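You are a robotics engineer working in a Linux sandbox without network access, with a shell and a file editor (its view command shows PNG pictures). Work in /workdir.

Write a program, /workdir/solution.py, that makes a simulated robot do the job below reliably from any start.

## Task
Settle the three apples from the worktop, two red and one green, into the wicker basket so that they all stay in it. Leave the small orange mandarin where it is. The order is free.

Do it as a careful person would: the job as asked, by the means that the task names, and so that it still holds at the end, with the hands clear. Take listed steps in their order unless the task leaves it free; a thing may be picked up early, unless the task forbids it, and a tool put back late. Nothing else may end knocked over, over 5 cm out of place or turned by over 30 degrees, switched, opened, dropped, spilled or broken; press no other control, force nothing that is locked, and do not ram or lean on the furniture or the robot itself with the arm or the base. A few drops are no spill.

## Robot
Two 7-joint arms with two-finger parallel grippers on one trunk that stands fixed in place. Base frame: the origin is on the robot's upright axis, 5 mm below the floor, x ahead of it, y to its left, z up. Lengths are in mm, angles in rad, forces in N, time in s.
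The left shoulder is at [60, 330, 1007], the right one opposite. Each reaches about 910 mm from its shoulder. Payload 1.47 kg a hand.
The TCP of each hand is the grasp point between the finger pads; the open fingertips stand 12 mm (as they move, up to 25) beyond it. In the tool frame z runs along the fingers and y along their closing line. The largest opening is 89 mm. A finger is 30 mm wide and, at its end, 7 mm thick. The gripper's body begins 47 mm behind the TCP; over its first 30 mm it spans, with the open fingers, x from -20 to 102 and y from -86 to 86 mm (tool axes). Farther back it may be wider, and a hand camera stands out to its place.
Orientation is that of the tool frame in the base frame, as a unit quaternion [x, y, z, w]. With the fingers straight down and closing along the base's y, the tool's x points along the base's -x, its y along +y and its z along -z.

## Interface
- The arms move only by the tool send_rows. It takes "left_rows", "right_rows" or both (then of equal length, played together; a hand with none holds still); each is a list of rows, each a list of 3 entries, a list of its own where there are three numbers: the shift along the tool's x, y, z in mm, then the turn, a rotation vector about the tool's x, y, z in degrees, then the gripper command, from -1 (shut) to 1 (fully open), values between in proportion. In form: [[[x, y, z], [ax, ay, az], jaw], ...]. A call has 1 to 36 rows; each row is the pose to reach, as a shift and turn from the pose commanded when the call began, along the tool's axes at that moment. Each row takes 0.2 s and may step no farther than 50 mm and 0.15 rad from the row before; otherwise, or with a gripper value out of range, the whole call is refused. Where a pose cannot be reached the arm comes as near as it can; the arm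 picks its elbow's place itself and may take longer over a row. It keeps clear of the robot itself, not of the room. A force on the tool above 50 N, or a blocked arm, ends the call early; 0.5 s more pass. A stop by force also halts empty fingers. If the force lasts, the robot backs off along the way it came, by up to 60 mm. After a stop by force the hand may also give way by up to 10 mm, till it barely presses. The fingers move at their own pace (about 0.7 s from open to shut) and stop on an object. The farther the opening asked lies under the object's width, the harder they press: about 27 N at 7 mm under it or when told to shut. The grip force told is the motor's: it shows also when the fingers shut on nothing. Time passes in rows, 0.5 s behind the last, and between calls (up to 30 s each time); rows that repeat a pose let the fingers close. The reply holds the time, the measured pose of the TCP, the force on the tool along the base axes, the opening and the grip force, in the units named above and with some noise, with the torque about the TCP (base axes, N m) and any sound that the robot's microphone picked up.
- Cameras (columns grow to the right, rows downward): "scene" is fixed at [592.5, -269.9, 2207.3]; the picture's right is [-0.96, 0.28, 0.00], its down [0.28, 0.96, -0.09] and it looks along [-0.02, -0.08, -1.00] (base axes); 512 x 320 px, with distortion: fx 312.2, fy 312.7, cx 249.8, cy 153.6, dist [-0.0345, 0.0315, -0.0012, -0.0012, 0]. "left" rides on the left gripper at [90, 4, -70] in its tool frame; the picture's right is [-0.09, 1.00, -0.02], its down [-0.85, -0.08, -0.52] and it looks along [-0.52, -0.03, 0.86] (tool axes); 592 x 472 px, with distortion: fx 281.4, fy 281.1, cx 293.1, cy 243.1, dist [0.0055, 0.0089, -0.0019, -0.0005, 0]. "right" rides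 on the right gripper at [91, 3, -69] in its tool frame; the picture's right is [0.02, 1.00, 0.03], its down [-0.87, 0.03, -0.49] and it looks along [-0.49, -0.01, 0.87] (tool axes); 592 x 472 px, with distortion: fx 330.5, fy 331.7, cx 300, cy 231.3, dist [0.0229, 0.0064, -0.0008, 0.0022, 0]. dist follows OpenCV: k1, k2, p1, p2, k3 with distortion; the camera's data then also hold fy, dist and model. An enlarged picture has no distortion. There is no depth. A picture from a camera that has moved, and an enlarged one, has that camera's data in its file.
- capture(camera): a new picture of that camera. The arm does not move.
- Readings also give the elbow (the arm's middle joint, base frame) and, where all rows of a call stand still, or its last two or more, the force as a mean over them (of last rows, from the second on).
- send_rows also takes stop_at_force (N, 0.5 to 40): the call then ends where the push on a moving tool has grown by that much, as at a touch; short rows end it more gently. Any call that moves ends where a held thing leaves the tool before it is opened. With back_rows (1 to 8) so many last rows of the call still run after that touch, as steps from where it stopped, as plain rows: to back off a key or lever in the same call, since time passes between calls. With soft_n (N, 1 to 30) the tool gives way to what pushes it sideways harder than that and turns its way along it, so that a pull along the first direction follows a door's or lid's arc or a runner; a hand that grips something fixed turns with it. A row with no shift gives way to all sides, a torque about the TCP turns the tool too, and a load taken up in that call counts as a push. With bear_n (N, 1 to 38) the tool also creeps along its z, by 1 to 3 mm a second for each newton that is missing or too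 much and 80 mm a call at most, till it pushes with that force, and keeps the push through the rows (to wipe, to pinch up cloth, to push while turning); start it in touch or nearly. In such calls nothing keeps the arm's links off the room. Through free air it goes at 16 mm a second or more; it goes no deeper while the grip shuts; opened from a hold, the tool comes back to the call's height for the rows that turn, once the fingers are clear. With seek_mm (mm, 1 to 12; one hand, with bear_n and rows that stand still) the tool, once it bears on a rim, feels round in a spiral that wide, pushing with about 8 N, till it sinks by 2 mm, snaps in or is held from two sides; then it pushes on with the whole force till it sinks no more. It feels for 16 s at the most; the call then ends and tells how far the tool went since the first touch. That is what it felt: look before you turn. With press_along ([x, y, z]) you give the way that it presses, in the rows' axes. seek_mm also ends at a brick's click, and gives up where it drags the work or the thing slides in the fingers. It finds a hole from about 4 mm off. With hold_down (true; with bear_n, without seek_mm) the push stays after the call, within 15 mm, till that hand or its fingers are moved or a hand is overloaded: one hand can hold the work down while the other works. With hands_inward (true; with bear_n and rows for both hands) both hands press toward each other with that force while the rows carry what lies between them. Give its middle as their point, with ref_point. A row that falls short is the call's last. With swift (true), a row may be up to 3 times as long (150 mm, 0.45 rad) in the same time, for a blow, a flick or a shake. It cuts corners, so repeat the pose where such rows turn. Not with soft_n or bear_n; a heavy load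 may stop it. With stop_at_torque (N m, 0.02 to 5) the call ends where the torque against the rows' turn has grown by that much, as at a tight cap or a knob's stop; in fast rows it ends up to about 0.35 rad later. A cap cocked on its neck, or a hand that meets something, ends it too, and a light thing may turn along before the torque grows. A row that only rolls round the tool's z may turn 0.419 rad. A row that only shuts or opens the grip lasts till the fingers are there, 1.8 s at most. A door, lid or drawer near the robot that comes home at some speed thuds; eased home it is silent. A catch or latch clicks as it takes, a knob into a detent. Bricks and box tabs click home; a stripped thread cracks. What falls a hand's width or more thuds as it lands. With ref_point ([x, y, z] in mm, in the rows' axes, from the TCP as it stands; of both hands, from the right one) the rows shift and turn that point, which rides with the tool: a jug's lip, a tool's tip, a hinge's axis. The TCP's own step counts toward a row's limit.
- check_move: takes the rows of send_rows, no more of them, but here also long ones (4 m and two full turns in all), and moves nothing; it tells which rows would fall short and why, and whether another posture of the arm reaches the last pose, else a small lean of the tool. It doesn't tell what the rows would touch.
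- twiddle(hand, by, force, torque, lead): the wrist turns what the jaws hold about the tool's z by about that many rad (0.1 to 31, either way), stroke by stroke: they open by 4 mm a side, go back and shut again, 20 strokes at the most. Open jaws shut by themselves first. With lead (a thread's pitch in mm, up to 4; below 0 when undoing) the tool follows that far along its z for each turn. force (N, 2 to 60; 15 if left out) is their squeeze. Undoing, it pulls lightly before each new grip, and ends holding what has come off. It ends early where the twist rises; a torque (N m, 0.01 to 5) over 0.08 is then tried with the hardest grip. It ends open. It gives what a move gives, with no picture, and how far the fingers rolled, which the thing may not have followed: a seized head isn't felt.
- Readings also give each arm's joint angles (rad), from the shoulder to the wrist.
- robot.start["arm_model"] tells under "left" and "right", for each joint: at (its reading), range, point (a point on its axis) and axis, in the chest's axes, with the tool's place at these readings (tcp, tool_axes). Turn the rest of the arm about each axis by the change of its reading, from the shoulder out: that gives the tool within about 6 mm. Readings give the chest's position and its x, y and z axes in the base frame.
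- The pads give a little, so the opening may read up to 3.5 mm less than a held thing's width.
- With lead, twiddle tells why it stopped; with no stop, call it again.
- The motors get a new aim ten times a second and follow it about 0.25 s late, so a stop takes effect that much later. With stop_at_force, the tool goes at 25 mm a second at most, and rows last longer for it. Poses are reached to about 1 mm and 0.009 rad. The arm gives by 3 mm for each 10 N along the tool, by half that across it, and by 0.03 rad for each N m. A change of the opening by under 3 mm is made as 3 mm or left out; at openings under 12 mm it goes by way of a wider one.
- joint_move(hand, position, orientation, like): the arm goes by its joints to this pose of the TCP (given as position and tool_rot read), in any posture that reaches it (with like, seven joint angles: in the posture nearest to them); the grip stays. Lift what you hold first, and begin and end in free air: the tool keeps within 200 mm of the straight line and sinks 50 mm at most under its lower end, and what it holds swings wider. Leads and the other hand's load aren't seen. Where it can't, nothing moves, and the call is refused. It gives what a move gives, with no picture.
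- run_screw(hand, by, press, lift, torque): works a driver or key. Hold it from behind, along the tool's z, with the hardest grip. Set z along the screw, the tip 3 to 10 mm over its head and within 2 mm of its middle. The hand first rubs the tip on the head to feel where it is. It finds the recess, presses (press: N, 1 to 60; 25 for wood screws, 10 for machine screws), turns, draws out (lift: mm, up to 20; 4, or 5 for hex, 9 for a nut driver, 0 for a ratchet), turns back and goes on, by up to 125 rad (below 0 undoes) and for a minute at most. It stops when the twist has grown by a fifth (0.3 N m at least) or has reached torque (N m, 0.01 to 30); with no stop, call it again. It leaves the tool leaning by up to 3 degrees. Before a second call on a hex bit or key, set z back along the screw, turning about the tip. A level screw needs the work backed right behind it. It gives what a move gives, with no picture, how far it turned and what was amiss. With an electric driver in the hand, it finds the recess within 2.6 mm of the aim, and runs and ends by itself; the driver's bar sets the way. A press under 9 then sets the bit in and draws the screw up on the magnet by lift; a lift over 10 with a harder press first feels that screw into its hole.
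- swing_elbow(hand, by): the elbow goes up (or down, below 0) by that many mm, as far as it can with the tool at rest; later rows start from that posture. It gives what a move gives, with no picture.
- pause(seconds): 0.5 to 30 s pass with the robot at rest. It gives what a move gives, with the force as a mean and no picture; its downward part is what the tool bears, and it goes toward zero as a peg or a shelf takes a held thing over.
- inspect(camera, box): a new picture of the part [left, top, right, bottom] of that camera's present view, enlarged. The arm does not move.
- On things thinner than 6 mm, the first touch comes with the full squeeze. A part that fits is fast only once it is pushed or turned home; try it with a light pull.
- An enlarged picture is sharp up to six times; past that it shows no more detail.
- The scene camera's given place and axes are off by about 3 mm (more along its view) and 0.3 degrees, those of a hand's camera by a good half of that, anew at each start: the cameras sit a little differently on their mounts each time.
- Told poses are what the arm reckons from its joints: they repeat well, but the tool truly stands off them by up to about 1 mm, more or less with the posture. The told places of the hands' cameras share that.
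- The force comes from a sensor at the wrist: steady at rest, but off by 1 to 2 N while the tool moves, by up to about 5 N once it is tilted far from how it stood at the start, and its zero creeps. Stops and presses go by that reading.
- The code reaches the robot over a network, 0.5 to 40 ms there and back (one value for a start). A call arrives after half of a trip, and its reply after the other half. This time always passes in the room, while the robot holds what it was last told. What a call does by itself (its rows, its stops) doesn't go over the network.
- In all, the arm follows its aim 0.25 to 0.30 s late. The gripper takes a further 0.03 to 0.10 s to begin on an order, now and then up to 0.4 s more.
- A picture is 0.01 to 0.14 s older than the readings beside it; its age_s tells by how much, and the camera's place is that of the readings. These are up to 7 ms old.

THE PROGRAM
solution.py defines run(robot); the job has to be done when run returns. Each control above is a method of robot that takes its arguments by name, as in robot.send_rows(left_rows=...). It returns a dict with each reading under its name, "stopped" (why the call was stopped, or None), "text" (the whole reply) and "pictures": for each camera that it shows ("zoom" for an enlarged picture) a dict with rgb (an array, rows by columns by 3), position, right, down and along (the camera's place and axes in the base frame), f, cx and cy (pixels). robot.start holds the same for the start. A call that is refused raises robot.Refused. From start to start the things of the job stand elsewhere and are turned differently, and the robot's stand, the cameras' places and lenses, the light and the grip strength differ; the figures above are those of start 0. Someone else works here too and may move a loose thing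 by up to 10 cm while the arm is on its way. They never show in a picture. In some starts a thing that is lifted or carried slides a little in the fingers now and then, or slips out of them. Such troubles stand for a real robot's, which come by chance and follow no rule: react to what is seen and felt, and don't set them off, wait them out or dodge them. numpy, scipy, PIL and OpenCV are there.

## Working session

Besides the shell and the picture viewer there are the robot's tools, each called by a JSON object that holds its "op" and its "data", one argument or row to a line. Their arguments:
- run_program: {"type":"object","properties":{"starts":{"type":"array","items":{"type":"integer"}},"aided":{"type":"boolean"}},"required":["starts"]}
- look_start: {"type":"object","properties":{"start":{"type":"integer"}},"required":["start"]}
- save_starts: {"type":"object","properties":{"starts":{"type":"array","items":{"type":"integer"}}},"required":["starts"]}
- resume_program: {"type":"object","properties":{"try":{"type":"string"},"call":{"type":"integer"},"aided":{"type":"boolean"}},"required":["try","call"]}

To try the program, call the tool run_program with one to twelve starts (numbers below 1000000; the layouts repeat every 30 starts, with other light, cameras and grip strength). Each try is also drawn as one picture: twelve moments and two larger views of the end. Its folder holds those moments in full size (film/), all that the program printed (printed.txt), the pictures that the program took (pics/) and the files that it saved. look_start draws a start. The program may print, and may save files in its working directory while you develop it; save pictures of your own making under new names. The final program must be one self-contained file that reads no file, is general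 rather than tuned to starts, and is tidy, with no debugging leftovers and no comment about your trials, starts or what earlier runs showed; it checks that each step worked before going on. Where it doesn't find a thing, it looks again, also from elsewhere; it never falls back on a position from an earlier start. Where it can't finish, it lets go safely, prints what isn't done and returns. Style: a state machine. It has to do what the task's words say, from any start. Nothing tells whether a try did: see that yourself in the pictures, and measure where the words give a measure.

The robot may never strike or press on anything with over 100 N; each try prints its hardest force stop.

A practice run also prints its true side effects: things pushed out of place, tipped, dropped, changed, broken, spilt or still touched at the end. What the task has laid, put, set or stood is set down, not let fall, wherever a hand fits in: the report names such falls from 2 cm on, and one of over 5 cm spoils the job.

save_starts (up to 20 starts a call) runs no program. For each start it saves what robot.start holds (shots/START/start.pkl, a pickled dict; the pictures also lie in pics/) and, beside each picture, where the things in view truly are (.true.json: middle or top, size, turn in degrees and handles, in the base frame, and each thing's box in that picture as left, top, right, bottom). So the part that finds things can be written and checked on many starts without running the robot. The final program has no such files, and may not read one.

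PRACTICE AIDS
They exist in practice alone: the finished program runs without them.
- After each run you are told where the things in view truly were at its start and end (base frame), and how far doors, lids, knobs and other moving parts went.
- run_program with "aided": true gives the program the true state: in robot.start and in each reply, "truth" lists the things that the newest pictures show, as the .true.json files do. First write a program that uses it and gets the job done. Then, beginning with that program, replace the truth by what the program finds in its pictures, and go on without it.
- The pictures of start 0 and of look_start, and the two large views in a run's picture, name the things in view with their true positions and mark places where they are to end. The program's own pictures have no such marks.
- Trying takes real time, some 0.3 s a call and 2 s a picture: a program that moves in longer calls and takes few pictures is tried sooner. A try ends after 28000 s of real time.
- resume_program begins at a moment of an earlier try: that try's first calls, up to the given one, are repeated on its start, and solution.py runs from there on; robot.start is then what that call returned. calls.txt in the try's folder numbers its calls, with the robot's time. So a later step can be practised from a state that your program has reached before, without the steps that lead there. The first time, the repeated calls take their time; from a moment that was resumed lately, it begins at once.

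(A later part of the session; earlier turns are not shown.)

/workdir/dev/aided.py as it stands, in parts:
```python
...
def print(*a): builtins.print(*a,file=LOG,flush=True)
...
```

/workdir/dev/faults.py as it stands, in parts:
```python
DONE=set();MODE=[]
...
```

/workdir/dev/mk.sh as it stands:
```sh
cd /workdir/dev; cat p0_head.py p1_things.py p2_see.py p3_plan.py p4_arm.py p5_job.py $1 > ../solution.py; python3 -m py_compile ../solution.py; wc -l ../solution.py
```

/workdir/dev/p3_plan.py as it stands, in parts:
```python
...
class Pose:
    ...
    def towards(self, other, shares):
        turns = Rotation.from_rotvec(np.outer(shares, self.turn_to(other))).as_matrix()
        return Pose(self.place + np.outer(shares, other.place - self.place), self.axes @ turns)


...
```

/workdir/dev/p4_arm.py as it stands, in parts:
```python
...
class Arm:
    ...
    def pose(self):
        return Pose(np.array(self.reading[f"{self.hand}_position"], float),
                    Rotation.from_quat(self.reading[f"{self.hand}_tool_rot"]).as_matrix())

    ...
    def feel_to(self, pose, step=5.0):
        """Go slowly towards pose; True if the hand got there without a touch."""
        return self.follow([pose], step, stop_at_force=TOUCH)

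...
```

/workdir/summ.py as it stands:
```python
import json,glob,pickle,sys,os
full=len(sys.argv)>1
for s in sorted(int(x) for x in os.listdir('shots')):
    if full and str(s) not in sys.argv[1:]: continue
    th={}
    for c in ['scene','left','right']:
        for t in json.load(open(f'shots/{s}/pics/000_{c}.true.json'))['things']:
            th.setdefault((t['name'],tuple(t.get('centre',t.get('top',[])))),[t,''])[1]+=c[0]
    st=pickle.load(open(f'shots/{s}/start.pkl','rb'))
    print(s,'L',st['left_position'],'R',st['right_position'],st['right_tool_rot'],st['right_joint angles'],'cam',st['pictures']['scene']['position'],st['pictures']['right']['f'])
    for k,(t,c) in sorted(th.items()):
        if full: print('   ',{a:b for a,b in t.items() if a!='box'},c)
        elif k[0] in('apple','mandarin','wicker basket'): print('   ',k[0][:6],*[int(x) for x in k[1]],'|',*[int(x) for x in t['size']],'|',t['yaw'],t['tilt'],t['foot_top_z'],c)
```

```bash
cd /workdir/dev && cat > faults2.py <<'EOF'

fault1=fault
def fault(name,k,job,state,seq):
    if not MODE or MODE[0] in(0,3): return fault1(name,k,job,state,seq)
    def once(tag):
        if tag in DONE: return False
        DONE.add(tag); builtins.print('fault',tag); return True
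    m=MODE[0]; n=seq.count('let_go'); rows=name=='send_rows'
    if m in(1,2) and state=='grip' and rows and 'stop_at_force' in k and once(('off',n)):
        d=np.array([[[14,0,0],[16,0,-5],[12,0,-10]],[[0,0,-17],[10,0,-14],[18,0,0]]][m-1][n]); R=k['right_rows']
        for i,r in enumerate(R): r[0]=(r[0]+d*min(1,(i+1)/10)).tolist()
        job.arm.is_at=lambda p:(job.arm.__dict__.pop('is_at'),True)[1]
    if m==4 and n==1 and once('early'):
        real=job.lower_to; left=[4]
        def low(end):
            if left[0]>0:
                left[0]-=1; job.arm.feel_to(job.arm.pose.towards(end,[0.5])[0]); return 60
            return real(end)
        job.lower_to=low
    if m==5 and n==1 and once('noplan'): job.room.set_down=lambda *a:None
EOF
sh mk.sh "spy.py faults.py faults2.py"
```

```text
1205 ../solution.py
```

{"op": "run_program", "data": {
  "starts": [90,91,92,93,94,95],
  "aided": true
}}

```text
start 90: the program ran to its end; ended at 226 s after 102 calls; force stops 0; side effects: none; picture: runs/034_start90/film.png
truly, at the start (base frame, mm): apple middle [636.0, -217.0, 954.0], turned -175.0 degrees; wicker basket middle [669.0, -653.0, 1015.0], turned 98.0 degrees; apple middle [601.0, 3.0, 955.0], turned -110.0 degrees; apple middle [427.0, -311.0, 947.0], turned 111.0 degrees; mandarin middle [470.0, 63.0, 937.0], turned -111.0 degrees
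truly, at the end (base frame, mm): apple middle [663.0, -745.0, 952.0], turned -130.0 degrees; wicker basket middle [669.0, -653.0, 1015.0], turned 98.0 degrees; apple middle [646.0, -564.0, 953.0], turned -167.0 degrees; apple middle [702.0, -653.0, 952.0], turned 5.0 degrees; wipes packet middle [439.0, -528.0, 940.0], turned -87.0 degrees; kitchen scale tare button middle [492.0, 325.0, 961.0], slid to -0.0 (shut 0.0, open 2.0); spread tub middle [566.0, 386.0, 991.0], turned -90.0 degrees
truly, parts that move: kitchen scale tare button slides from 0 (shut) to 2 (open) mm: -0 at the start, -0 to -0 on the way, -0 at the end; filter basket slides from 0 (shut) to 125 (open) mm: 0 at the start, 0 to 0 on the way, 0 at the end; coffee maker switch turns from 0 (shut) to 22 (open) degrees: 0 at the start, 0 to 0 on the way, 0 at the end
fault ('lift', 0)
fault ('lift', 1)
fault ('lift', 2)
All three apples are seen lying in the basket.
36 states 226.2 cpu 14

start 91: the program ran to its end; ended at 159 s after 72 calls; force stops 0; side effects: none; picture: runs/034_start91/film.png
truly, at the start (base frame, mm): apple middle [628.0, -28.0, 960.0], turned 77.0 degrees; wicker basket middle [605.0, -682.0, 1017.0], turned -109.0 degrees; apple middle [648.0, -237.0, 960.0], turned -128.0 degrees; apple middle [475.0, -213.0, 952.0], turned -18.0 degrees; kitchen scale tare button middle [548.0, 319.0, 966.0], slid to -0.0 (shut 0.0, open 2.0); spread tub middle [626.0, 374.0, 996.0], turned -95.0 degrees; crumpled foil middle [666.0, 199.0, 1051.0], turned -91.0 degrees
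truly, at the end (base frame, mm): apple middle [612.0, -600.0, 961.0], turned -28.0 degrees; wicker basket middle [605.0, -682.0, 1017.0], turned -109.0 degrees; apple middle [644.0, -691.0, 959.0], turned -169.0 degrees; apple middle [569.0, -758.0, 958.0], turned -31.0 degrees; wipes packet middle [420.0, -530.0, 945.0], turned 88.0 degrees; mandarin middle [443.0, -23.0, 942.0], turned -119.0 degrees; kitchen scale tare button middle [548.0, 319.0, 966.0], slid to -0.0 (shut 0.0, open 2.0)
truly, parts that move: kitchen scale tare button slides from 0 (shut) to 2 (open) mm: -0 at the start, -0 to -0 on the way, -0 at the end; filter basket slides from 0 (shut) to 125 (open) mm: 0 at the start, 0 to 0 on the way, 0 at the end
fault ('off', 0)
fault ('off', 1)
fault ('off', 2)
All three apples are seen lying in the basket.
25 states 159.1 cpu 10

start 92: the program ran to its end; ended at 170 s after 74 calls; force stops 0; side effects: none; picture: runs/034_start92/film.png
truly, at the start (base frame, mm): apple middle [828.0, -20.0, 946.0], turned -125.0 degrees; wicker basket middle [677.0, -670.0, 1008.0], turned -106.0 degrees; apple middle [700.0, -188.0, 947.0], turned -163.0 degrees; apple middle [454.0, -182.0, 939.0], turned -150.0 degrees; mandarin middle [493.0, 61.0, 930.0], turned -70.0 degrees; raisins pack middle [557.0, 168.0, 963.0], turned -93.0 degrees
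truly, at the end (base frame, mm): apple middle [713.0, -626.0, 947.0], turned -170.0 degrees; wicker basket middle [677.0, -670.0, 1008.0], turned -106.0 degrees; apple middle [713.0, -695.0, 945.0], turned -146.0 degrees; apple middle [646.0, -757.0, 944.0], turned -162.0 degrees; wipes packet middle [487.0, -508.0, 931.0], turned -84.0 degrees; kitchen scale tare button middle [494.0, 347.0, 954.0], slid to -0.0 (shut 0.0, open 2.0); spread tub middle [564.0, 412.0, 984.0], turned -87.0 degrees
truly, parts that move: kitchen scale tare button slides from 0 (shut) to 2 (open) mm: -0 at the start, -0 to -0 on the way, -0 at the end; filter basket slides from 0 (shut) to 125 (open) mm: 0 at the start, 0 to 0 on the way, 0 at the end; pod drawer slides from 0 (shut) to 85 (open) mm: 0 at the start, 0 to 0 on the way, 0 at the end
fault ('off', 0)
fault ('off', 1)
fault ('off', 2)
All three apples are seen lying in the basket.
25 states 169.6 cpu 11

start 93: the program ran to its end; ended at 197 s after 90 calls; force stops 0; side effects: none; picture: runs/034_start93/film.png
truly, at the start (base frame, mm): apple middle [633.0, -36.0, 953.0], turned 7.0 degrees; wicker basket middle [706.0, -656.0, 1012.0], turned -95.0 degrees; apple middle [683.0, -209.0, 954.0], turned -128.0 degrees; apple middle [548.0, -367.0, 946.0], turned -61.0 degrees; kitchen scale tare button middle [472.0, 302.0, 961.0], slid to -0.0 (shut 0.0, open 2.0); spread tub middle [541.0, 369.0, 991.0], turned -86.0 degrees; whisk switch middle [640.0, 506.0, 1165.0], turned to 0.0 degrees (shut 0.0, open 22.0); crumpled foil middle [608.0, 203.0, 1046.0], turned -82.0 degrees; kitchen scale middle [526.0, 368.0, 937.0], turned -86.0 degrees; stick whisk middle [666.0, 508.0, 1057.0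], turned -86.0 degrees; pod drawer middle [713.0, 396.0, 1116.0], slid to 0.0 (shut 0.0, open 85.0); raisins pack middle [538.0, 125.0, 970.0], turned -92.0 degrees
truly, at the end (base frame, mm): apple middle [701.0, -569.0, 951.0], turned -75.0 degrees; wicker basket middle [706.0, -655.0, 1012.0], turned -95.0 degrees; apple middle [697.0, -743.0, 952.0], turned -35.0 degrees; apple middle [753.0, -654.0, 951.0], turned 11.0 degrees; wipes packet middle [480.0, -553.0, 939.0], turned -83.0 degrees; kitchen scale tare button middle [472.0, 302.0, 961.0], slid to -0.0 (shut 0.0, open 2.0); spread tub middle [541.0, 369.0, 991.0], turned -86.0 degrees; whisk switch middle [640.0, 506.0, 1165.0], turned to 0.0 degrees (shut 0.0, open 22.0); mandarin middle [412.0, -2.0, 937.0], turned -97.0 degrees; kitchen scale middle [526.0, 368.0, 937.0], turned -86.0 degrees; crumpled foil middle [608.0, 203.0, 1046.0], turned -82.0 degrees
truly, parts that move: kitchen scale tare button slides from 0 (shut) to 2 (open) mm: -0 at the start, -0 to -0 on the way, -0 at the end; whisk switch turns from 0 (shut) to 22 (open) degrees: 0 at the start, 0 to 0 on the way, 0 at the end; pod drawer slides from 0 (shut) to 85 (open) mm: 0 at the start, 0 to 0 on the way, 0 at the end; filter basket slides from 0 (shut) to 125 (open) mm: 0 at the start, 0 to 0 on the way, 0 at the end; coffee maker switch turns from 0 (shut) to 22 (open) degrees: 0 at the start, 0 to 0 on the way, 0 at the end
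fault ('moved', 0)
fault ('shift', 0)
fault ('moved', 1)
fault ('shift', 1)
fault ('moved', 2)
fault ('shift', 2)
All three apples are seen lying in the basket.
31 states 197.1 cpu 14

start 94: the program ran to its end; ended at 263 s after 110 calls; force stops 0; side effects: none; picture: runs/034_start94/film.png
truly, at the start (base frame, mm): apple middle [761.0, -21.0, 944.0], turned 136.0 degrees; wicker basket middle [723.0, -603.0, 1010.0], turned -85.0 degrees; apple middle [724.0, -121.0, 945.0], turned 23.0 degrees; apple middle [520.0, -224.0, 937.0], turned 40.0 degrees; mandarin middle [501.0, 125.0, 928.0], turned -71.0 degrees
truly, at the end (base frame, mm): apple middle [751.0, -509.0, 943.0], turned -60.0 degrees; wicker basket middle [723.0, -603.0, 1010.0], turned -85.0 degrees; apple middle [678.0, -574.0, 943.0], turned -93.0 degrees; apple middle [753.0, -671.0, 943.0], turned 119.0 degrees; wipes packet middle [521.0, -466.0, 929.0], turned -84.0 degrees; kitchen scale tare button middle [527.0, 389.0, 952.0], slid to -0.0 (shut 0.0, open 2.0)
truly, parts that move: kitchen scale tare button slides from 0 (shut) to 2 (open) mm: -0 at the start, -0 to -0 on the way, -0 at the end; filter basket slides from 0 (shut) to 125 (open) mm: 0 at the start, 0 to 0 on the way, 0 at the end
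fault early
All three apples are seen lying in the basket.
37 states 262.9 cpu 21

start 95: the program ran to its end; ended at 186 s after 85 calls; force stops 0; side effects: none; picture: runs/034_start95/film.png
truly, at the start (base frame, mm): apple middle [608.0, -105.0, 950.0], turned -79.0 degrees; wicker basket middle [683.0, -618.0, 1008.0], turned 75.0 degrees; apple middle [646.0, -221.0, 950.0], turned 109.0 degrees; apple middle [438.0, -257.0, 942.0], turned 148.0 degrees; mandarin middle [467.0, -33.0, 934.0], turned -96.0 degrees; wipes packet middle [422.0, -530.0, 934.0], turned -89.0 degrees; raisins pack middle [556.0, 137.0, 968.0], turned -98.0 degrees
truly, at the end (base frame, mm): apple middle [609.0, -105.0, 950.0], turned -80.0 degrees; wicker basket middle [684.0, -618.0, 1008.0], turned 75.0 degrees; apple middle [646.0, -221.0, 950.0], turned 109.0 degrees; apple middle [720.0, -625.0, 947.0], turned 125.0 degrees; wipes packet middle [422.0, -530.0, 934.0], turned -89.0 degrees; kitchen scale tare button middle [510.0, 320.0, 958.0], slid to -0.0 (shut 0.0, open 2.0); mandarin middle [467.0, -33.0, 934.0], turned -96.0 degrees
truly, parts that move: kitchen scale tare button slides from 0 (shut) to 2 (open) mm: -0 at the start, -0 to -0 on the way, -0 at the end; filter basket slides from 0 (shut) to 125 (open) mm: 0 at the start, 0 to 0 on the way, 0 at the end
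fault noplan
With this grip the hand can't reach a free place in the basket.
With this grip the hand can't reach a free place in the basket.
With this grip the hand can't reach a free place in the basket.
Not done. Apples not seen in the basket: 1 red, 1 green.
29 states 186.1 cpu 10
```

```bash
cd /workdir && python3 dev/summ.py 034; for f in runs/034_*/log.txt; do echo $f $(grep EARLY $f | sed 's/.*seat//'); done
```

```text
034_start90 n36 early [0, 3, 1] jm 1 el 0 chk 7 off [3.5 0.9] h (1,) Berr 0.7 -0.5 z 4.3 sc -0.001 yaw 0.6 hs 1 [3,-1,-3]>[-1,0,20] [0,-1,-2] [1,0,-1]>[3,-1,-1] [1,0,-2] [1,0,-3]>[1,0,-2]
034_start91 n25 early [0, -6, 4] jm 1 el 0 chk 3 off [3.3 0.8] h (-1,) Berr -2.6 0.8 z 1.9 sc -0.003 yaw 1.2 hs -1 [-6,1,-4]>[-8,1,-4] [-12,2,1]>[-12,1,1] [-8,-1,6]>[-8,0,7]
034_start92 n25 early [3, -7, -14] jm 1 el 1 chk 3 off [2.3 1.1] h (-1,) Berr 0.2 -0.2 z 7.1 sc -0.007 yaw -0.5 hs -1 [2,0,19]>[-1,0,33] [-10,-2,15]>[-10,0,19] [-18,-1,0]>[-20,0,0]
034_start93 n31 early [7, 2, -1] jm 2 el 5 chk 3 off [ 1.7 -0.1] h (-1,) Berr 0.1 0.8 z 7.0 sc -0.004 yaw 0.7 hs -1 [2,0,2]>[0,1,6] [1,2,0]>[0,0,3] [1,1,3]>[-1,1,2]
034_start94 n37 early [-2, 7, 1, 7] jm 1 el 1 chk 3 off [2.2 2.2] h (-1,) Berr -0.8 -0.3 z 0.4 sc -0.003 yaw 1.5 hs -1 [6,-1,-5]>[6,1,-5] [5,1,-4]>[3,1,-4]>[2,1,-3]>[3,1,-1]>[3,1,0] [4,1,-4]>[3,0,-4] [4,0,-3]>[4,-1,-3]
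034_start95 n29 early [4, 0, 1, 1] jm 2 el 3 chk 1 off [2.2 1.2] h (1,) Berr 1.6 -1.7 z 6.6 sc 0.000 yaw -0.2 hs 1 [1,-1,1]>[2,-1,3] [0,0,-1] [-1,-1,0] [0,0,1]
runs/034_start90/log.txt [ 4. 0. 10.] [ 2. 0. -2.] [ 2. 0. -2.]
runs/034_start91/log.txt [-4. 0. -2.] [-16. 0. 4.] [-12. 0. 10.]
runs/034_start92/log.txt [ 2. 0. 26.] [-10. 0. 18.] [-22. 0. 6.]
runs/034_start93/log.txt [4. 0. 2.] [ 0. 0. -2.] [ 2. 0. -2.]
runs/034_start94/log.txt [ 6. 0. -2.] [0. 0. 4.] [-4. 0. 4.] [2. 0. 2.]
runs/034_start95/log.txt [ 6. 0. -2.] [ 2. 0. -2.] [ 2. 0. -2.] [2. 0. 0.]
```

```bash
cd /workdir && sh dev/mk.sh && awk 'length>120{print FILENAME": "FNR": "length}' solution.py; grep -n -i -E 'truth|pickle|open\(|fault|spy|trial run|start [0-9]' solution.py; md5sum solution.py
```

```text
1100 ../solution.py
507:    fruit: list = field(default_factory=list)
508:    seat: np.ndarray = field(default_factory=BEST_SEAT.copy)
666:        chance = np.random.default_rng(0)
c67e718a57e1cdb2eed2ab602b6eb7a9  solution.py
```

{"op": "run_program", "data": {
  "starts": [3020,3021,3022,3023,3024,3025,3026,3027,3028,3029]
}}

```text
start 3020: the program ran to its end; ended at 157 s after 71 calls; force stops 0; side effects: none; picture: runs/035_start3020/film.png
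truly, at the start (base frame, mm): apple middle [689.0, -178.0, 941.0], turned 62.0 degrees; wicker basket middle [743.0, -638.0, 1002.0], turned 75.0 degrees; apple middle [707.0, -10.0, 941.0], turned -54.0 degrees; apple middle [467.0, -218.0, 933.0], turned -26.0 degrees; mandarin middle [427.0, 9.0, 924.0], turned -133.0 degrees; raisins pack middle [556.0, 139.0, 963.0], turned -92.0 degrees; crumpled foil middle [626.0, 216.0, 1032.0], turned -82.0 degrees; milk jug middle [780.0, 28.0, 1392.0], turned -76.0 degrees; glass coffee pot middle [787.0, 162.0, 1422.0], turned -116.0 degrees
truly, at the end (base frame, mm): apple middle [714.0, -723.0, 939.0], turned 81.0 degrees; wicker basket middle [743.0, -638.0, 1002.0], turned 75.0 degrees; apple middle [756.0, -548.0, 939.0], turned -174.0 degrees; apple middle [782.0, -653.0, 939.0], turned -33.0 degrees; wipes packet middle [496.0, -542.0, 926.0], turned 97.0 degrees; kitchen scale tare button middle [491.0, 316.0, 947.0], slid to -0.0 (shut 0.0, open 2.0); spread tub middle [560.0, 382.0, 977.0], turned -86.0 degrees
truly, parts that move: kitchen scale tare button slides from 0 (shut) to 2 (open) mm: -0 at the start, -0 to -0 on the way, -0 at the end; filter basket slides from 0 (shut) to 125 (open) mm: 0 at the start, 0 to 0 on the way, 0 at the end; coffee maker switch turns from 0 (shut) to 22 (open) degrees: 0 at the start, 0 to 0 on the way, 0 at the end
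All three apples are seen lying in the basket.

start 3021: the program ran to its end; ended at 159 s after 73 calls; force stops 0; side effects: none; picture: runs/035_start3021/film.png
truly, at the start (base frame, mm): apple middle [648.0, -212.0, 954.0], turned -2.0 degrees; wicker basket middle [585.0, -674.0, 1013.0], turned -104.0 degrees; apple middle [741.0, 12.0, 955.0], turned 63.0 degrees; apple middle [475.0, -290.0, 947.0], turned 131.0 degrees; kitchen scale tare button middle [559.0, 325.0, 961.0], slid to -0.0 (shut 0.0, open 2.0)
truly, at the end (base frame, mm): apple middle [624.0, -683.0, 952.0], turned 48.0 degrees; wicker basket middle [585.0, -674.0, 1013.0], turned -104.0 degrees; apple middle [592.0, -587.0, 959.0], turned -71.0 degrees; apple middle [543.0, -746.0, 952.0], turned -169.0 degrees; wipes packet middle [410.0, -517.0, 939.0], turned -93.0 degrees
truly, parts that move: kitchen scale tare button slides from 0 (shut) to 2 (open) mm: -0 at the start, -0 to -0 on the way, -0 at the end; filter basket slides from 0 (shut) to 125 (open) mm: 0 at the start, 0 to 0 on the way, 0 at the end; coffee maker switch turns from 0 (shut) to 22 (open) degrees: 0 at the start, 0 to 0 on the way, 0 at the end
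All three apples are seen lying in the basket.

start 3022: the program ran to its end; ended at 156 s after 71 calls; force stops 0; side effects: none; picture: runs/035_start3022/film.png
truly, at the start (base frame, mm): apple middle [610.0, -273.0, 952.0], turned 103.0 degrees; wicker basket middle [605.0, -659.0, 1014.0], turned -125.0 degrees; apple middle [723.0, -211.0, 952.0], turned 59.0 degrees; apple middle [444.0, -215.0, 945.0], turned -62.0 degrees; kitchen scale tare button middle [524.0, 260.0, 960.0], slid to -0.0 (shut 0.0, open 2.0); spread tub middle [603.0, 314.0, 990.0], turned -96.0 degrees; coffee button middle [745.0, 302.0, 1195.0], slid to -0.0 (shut 0.0, open 3.0); whisk switch middle [725.0, 432.0, 1164.0], turned to 0.0 degrees (shut 0.0, open 22.0)
truly, at the end (base frame, mm): apple middle [633.0, -696.0, 950.0], turned 131.0 degrees; wicker basket middle [605.0, -659.0, 1014.0], turned -125.0 degrees; apple middle [638.0, -584.0, 951.0], turned -54.0 degrees; apple middle [550.0, -728.0, 950.0], turned 6.0 degrees; wipes packet middle [386.0, -584.0, 939.0], turned -93.0 degrees; kitchen scale tare button middle [524.0, 260.0, 960.0], slid to -0.0 (shut 0.0, open 2.0); mandarin middle [430.0, 3.0, 936.0], turned -79.0 degrees
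truly, parts that move: kitchen scale tare button slides from 0 (shut) to 2 (open) mm: -0 at the start, -0 to -0 on the way, -0 at the end; coffee button slides from 0 (shut) to 3 (open) mm: -0 at the start, -0 to -0 on the way, -0 at the end; whisk switch turns from 0 (shut) to 22 (open) degrees: 0 at the start, 0 to 0 on the way, 0 at the end; filter basket slides from 0 (shut) to 125 (open) mm: 0 at the start, 0 to 0 on the way, 0 at the end
All three apples are seen lying in the basket.

start 3023: the program ran to its end; ended at 156 s after 71 calls; force stops 0; side effects: none; picture: runs/035_start3023/film.png
truly, at the start (base frame, mm): apple middle [775.0, -19.0, 948.0], turned 8.0 degrees; wicker basket middle [694.0, -479.0, 1005.0], turned -70.0 degrees; apple middle [696.0, -188.0, 948.0], turned -82.0 degrees; apple middle [432.0, -69.0, 940.0], turned 83.0 degrees; raisins pack middle [554.0, 131.0, 969.0], turned -59.0 degrees; mandarin middle [538.0, 40.0, 930.0], turned -91.0 degrees
truly, at the end (base frame, mm): apple middle [663.0, -402.0, 952.0], turned -5.0 degrees; wicker basket middle [693.0, -480.0, 1005.0], turned -70.0 degrees; apple middle [735.0, -474.0, 946.0], turned -79.0 degrees; apple middle [700.0, -562.0, 946.0], turned 68.0 degrees; wipes packet middle [451.0, -506.0, 933.0], turned -90.0 degrees; kitchen scale tare button middle [547.0, 344.0, 954.0], slid to -0.0 (shut 0.0, open 2.0)
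truly, parts that move: kitchen scale tare button slides from 0 (shut) to 2 (open) mm: -0 at the start, -0 to -0 on the way, -0 at the end; filter basket slides from 0 (shut) to 125 (open) mm: 0 at the start, 0 to 0 on the way, 0 at the end
All three apples are seen lying in the basket.

start 3024: the program ran to its end; ended at 171 s after 81 calls; force stops 0; side effects: none; picture: runs/035_start3024/film.png
truly, at the start (base frame, mm): apple middle [677.0, 48.0, 949.0], turned -17.0 degrees; wicker basket middle [705.0, -645.0, 1009.0], turned -96.0 degrees; apple middle [719.0, -165.0, 949.0], turned -21.0 degrees; apple middle [460.0, -74.0, 941.0], turned -148.0 degrees; mandarin middle [472.0, 103.0, 932.0], turned -40.0 degrees
truly, at the end (base frame, mm): apple middle [701.0, -560.0, 947.0], turned -114.0 degrees; wicker basket middle [705.0, -645.0, 1009.0], turned -96.0 degrees; apple middle [702.0, -707.0, 950.0], turned -62.0 degrees; apple middle [753.0, -643.0, 947.0], turned -153.0 degrees; wipes packet middle [515.0, -483.0, 933.0], turned -82.0 degrees; kitchen scale tare button middle [498.0, 372.0, 956.0], slid to -0.0 (shut 0.0, open 2.0)
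truly, parts that move: kitchen scale tare button slides from 0 (shut) to 2 (open) mm: -0 at the start, -0 to -0 on the way, -0 at the end; filter basket slides from 0 (shut) to 125 (open) mm: 0 at the start, 0 to 0 on the way, 0 at the end
All three apples are seen lying in the basket.

start 3025: the program ran to its end; ended at 155 s after 73 calls; force stops 0; side effects: none; picture: runs/035_start3025/film.png
truly, at the start (base frame, mm): apple middle [726.0, -232.0, 945.0], turned 74.0 degrees; wicker basket middle [760.0, -560.0, 1001.0], turned 100.0 degrees; apple middle [759.0, -80.0, 945.0], turned -143.0 degrees; apple middle [536.0, -241.0, 937.0], turned 43.0 degrees; mandarin middle [466.0, 36.0, 928.0], turned -119.0 degrees; raisins pack middle [573.0, 124.0, 960.0], turned -96.0 degrees; crumpled foil middle [648.0, 197.0, 1036.0], turned -86.0 degrees; milk jug middle [789.0, 0.0, 1397.0], turned -80.0 degrees
truly, at the end (base frame, mm): apple middle [756.0, -646.0, 943.0], turned 74.0 degrees; wicker basket middle [761.0, -560.0, 1001.0], turned 100.0 degrees; apple middle [750.0, -504.0, 946.0], turned 59.0 degrees; apple middle [798.0, -552.0, 943.0], turned 102.0 degrees; wipes packet middle [470.0, -548.0, 928.0], turned -87.0 degrees; kitchen scale tare button middle [519.0, 305.0, 951.0], slid to -0.0 (shut 0.0, open 2.0)
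truly, parts that move: kitchen scale tare button slides from 0 (shut) to 2 (open) mm: -0 at the start, -0 to -0 on the way, -0 at the end; filter basket slides from 0 (shut) to 125 (open) mm: 0 at the start, 0 to 0 on the way, 0 at the end
All three apples are seen lying in the basket.

start 3026: the program ran to its end; ended at 161 s after 73 calls; force stops 0; side effects: none; picture: runs/035_start3026/film.png
truly, at the start (base frame, mm): apple middle [592.0, -192.0, 951.0], turned -161.0 degrees; wicker basket middle [617.0, -725.0, 1009.0], turned -103.0 degrees; apple middle [784.0, -80.0, 951.0], turned -117.0 degrees; apple middle [500.0, -267.0, 943.0], turned 41.0 degrees; kitchen scale tare button middle [476.0, 292.0, 958.0], slid to -0.0 (shut 0.0, open 2.0); spread tub middle [549.0, 355.0, 989.0], turned -89.0 degrees; whisk switch middle [656.0, 486.0, 1163.0], turned to 0.0 degrees (shut 0.0, open 22.0); crumpled foil middle [606.0, 185.0, 1043.0], turned -85.0 degrees; kitchen scale middle [534.0, 354.0, 935.0], turned -89.0 degrees; stick whisk middle [682.0, 486.0, 1054.0], turned -89.0 degrees; pod drawer middle [722.0, 372.0, 1113.0], slid to 0.0 (shut 0.0, open 85.0); raisins pack middle [532.0, 111.0, 972.0], turned -95.0 degrees
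truly, at the end (base frame, mm): apple middle [588.0, -797.0, 948.0], turned 179.0 degrees; wicker basket middle [617.0, -725.0, 1009.0], turned -103.0 degrees; apple middle [641.0, -666.0, 951.0], turned -152.0 degrees; apple middle [666.0, -730.0, 948.0], turned 14.0 degrees; wipes packet middle [436.0, -562.0, 936.0], turned -86.0 degrees; kitchen scale tare button middle [476.0, 292.0, 958.0], slid to -0.0 (shut 0.0, open 2.0); spread tub middle [549.0, 355.0, 989.0], turned -89.0 degrees; whisk switch middle [656.0, 486.0, 1163.0], turned to 0.0 degrees (shut 0.0, open 22.0)
truly, parts that move: kitchen scale tare button slides from 0 (shut) to 2 (open) mm: -0 at the start, -0 to -0 on the way, -0 at the end; whisk switch turns from 0 (shut) to 22 (open) degrees: 0 at the start, 0 to 0 on the way, 0 at the end; pod drawer slides from 0 (shut) to 85 (open) mm: 0 at the start, 0 to 0 on the way, 0 at the end; filter basket slides from 0 (shut) to 125 (open) mm: 0 at the start, 0 to 0 on the way, 0 at the end
All three apples are seen lying in the basket.

start 3027: the program ran to its end; ended at 158 s after 71 calls; force stops 0; side effects: none; picture: runs/035_start3027/film.png
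truly, at the start (base frame, mm): apple middle [662.0, 13.0, 958.0], turned 91.0 degrees; wicker basket middle [664.0, -586.0, 1017.0], turned -92.0 degrees; apple middle [620.0, -253.0, 959.0], turned -27.0 degrees; apple middle [459.0, -290.0, 951.0], turned -128.0 degrees; mandarin middle [441.0, -65.0, 942.0], turned -55.0 degrees; raisins pack middle [565.0, 118.0, 979.0], turned -101.0 degrees
truly, at the end (base frame, mm): apple middle [655.0, -505.0, 956.0], turned -4.0 degrees; wicker basket middle [664.0, -586.0, 1017.0], turned -92.0 degrees; apple middle [663.0, -663.0, 957.0], turned -19.0 degrees; apple middle [713.0, -577.0, 956.0], turned -143.0 degrees; wipes packet middle [404.0, -543.0, 943.0], turned -92.0 degrees; mandarin middle [441.0, -65.0, 942.0], turned -55.0 degrees; kitchen scale tare button middle [527.0, 303.0, 965.0], slid to -0.0 (shut 0.0, open 2.0)
truly, parts that move: kitchen scale tare button slides from 0 (shut) to 2 (open) mm: -0 at the start, -0 to -0 on the way, -0 at the end; filter basket slides from 0 (shut) to 125 (open) mm: 0 at the start, 0 to 0 on the way, 0 at the end; pod drawer slides from 0 (shut) to 85 (open) mm: 0 at the start, 0 to 0 on the way, 0 at the end
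All three apples are seen lying in the basket.

start 3028: the program ran to its end; ended at 160 s after 73 calls; force stops 0; side effects: none; picture: runs/035_start3028/film.png
truly, at the start (base frame, mm): apple middle [812.0, 51.0, 942.0], turned -70.0 degrees; wicker basket middle [762.0, -580.0, 1007.0], turned 80.0 degrees; apple middle [661.0, -154.0, 943.0], turned -7.0 degrees; apple middle [564.0, -328.0, 934.0], turned -145.0 degrees; whisk switch middle [690.0, 559.0, 1153.0], turned to 0.0 degrees (shut 0.0, open 22.0); kitchen scale tare button middle [519.0, 358.0, 949.0], slid to -0.0 (shut 0.0, open 2.0); spread tub middle [589.0, 423.0, 979.0], turned -87.0 degrees; coffee button middle [730.0, 434.0, 1185.0], slid to -0.0 (shut 0.0, open 3.0); kitchen scale middle [574.0, 422.0, 925.0], turned -87.0 degrees
truly, at the end (base frame, mm): apple middle [749.0, -483.0, 940.0], turned -169.0 degrees; wicker basket middle [762.0, -580.0, 1007.0], turned 80.0 degrees; apple middle [722.0, -654.0, 941.0], turned -39.0 degrees; apple middle [793.0, -581.0, 940.0], turned -146.0 degrees; wipes packet middle [513.0, -498.0, 927.0], turned -84.0 degrees; kitchen scale tare button middle [519.0, 358.0, 949.0], slid to -0.0 (shut 0.0, open 2.0)
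truly, parts that move: whisk switch turns from 0 (shut) to 22 (open) degrees: 0 at the start, 0 to 0 on the way, 0 at the end; kitchen scale tare button slides from 0 (shut) to 2 (open) mm: -0 at the start, -0 to -0 on the way, -0 at the end; coffee button slides from 0 (shut) to 3 (open) mm: -0 at the start, -0 to -0 on the way, -0 at the end; filter basket slides from 0 (shut) to 125 (open) mm: 0 at the start, 0 to 0 on the way, 0 at the end; tin cupboard door turns from 0 (shut) to 100 (open) degrees: 0 at the start, 0 to 0 on the way, 0 at the end; coffee maker switch turns from 0 (shut) to 22 (open) degrees: 0 at the start, 0 to 0 on the way, 0 at the end; pod drawer slides from 0 (shut) to 85 (open) mm: 0 at the start, 0 to 0 on the way, 0 at the end
All three apples are seen lying in the basket.

start 3029: the program ran to its end; ended at 162 s after 73 calls; force stops 0; side effects: none; picture: runs/035_start3029/film.png
truly, at the start (base frame, mm): apple middle [783.0, 164.0, 942.0], turned 36.0 degrees; wicker basket middle [748.0, -552.0, 997.0], turned -85.0 degrees; apple middle [721.0, -65.0, 942.0], turned -2.0 degrees; apple middle [497.0, -169.0, 935.0], turned 164.0 degrees; mandarin middle [481.0, 156.0, 924.0], turned -74.0 degrees; raisins pack middle [579.0, 265.0, 962.0], turned -91.0 degrees; milk jug middle [805.0, 160.0, 1395.0], turned -75.0 degrees
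truly, at the end (base frame, mm): apple middle [737.0, -503.0, 942.0], turned -148.0 degrees; wicker basket middle [749.0, -552.0, 997.0], turned -85.0 degrees; apple middle [749.0, -607.0, 943.0], turned -49.0 degrees; apple middle [797.0, -542.0, 940.0], turned 145.0 degrees; wipes packet middle [534.0, -417.0, 924.0], turned 98.0 degrees; kitchen scale tare button middle [510.0, 441.0, 948.0], slid to -0.0 (shut 0.0, open 2.0)
truly, parts that move: kitchen scale tare button slides from 0 (shut) to 2 (open) mm: -0 at the start, -0 to -0 on the way, -0 at the end; filter basket slides from 0 (shut) to 125 (open) mm: 0 at the start, 0 to 0 on the way, 0 at the end
All three apples are seen lying in the basket.
```

```bash
cd /workdir && md5sum solution.py && wc -l solution.py && ls runs | tail -15
```

```text
c67e718a57e1cdb2eed2ab602b6eb7a9  solution.py
1100 solution.py
034_start91
034_start92
034_start93
034_start94
034_start95
035_start3020
035_start3021
035_start3022
035_start3023
035_start3024
035_start3025
035_start3026
035_start3027
035_start3028
035_start3029
```

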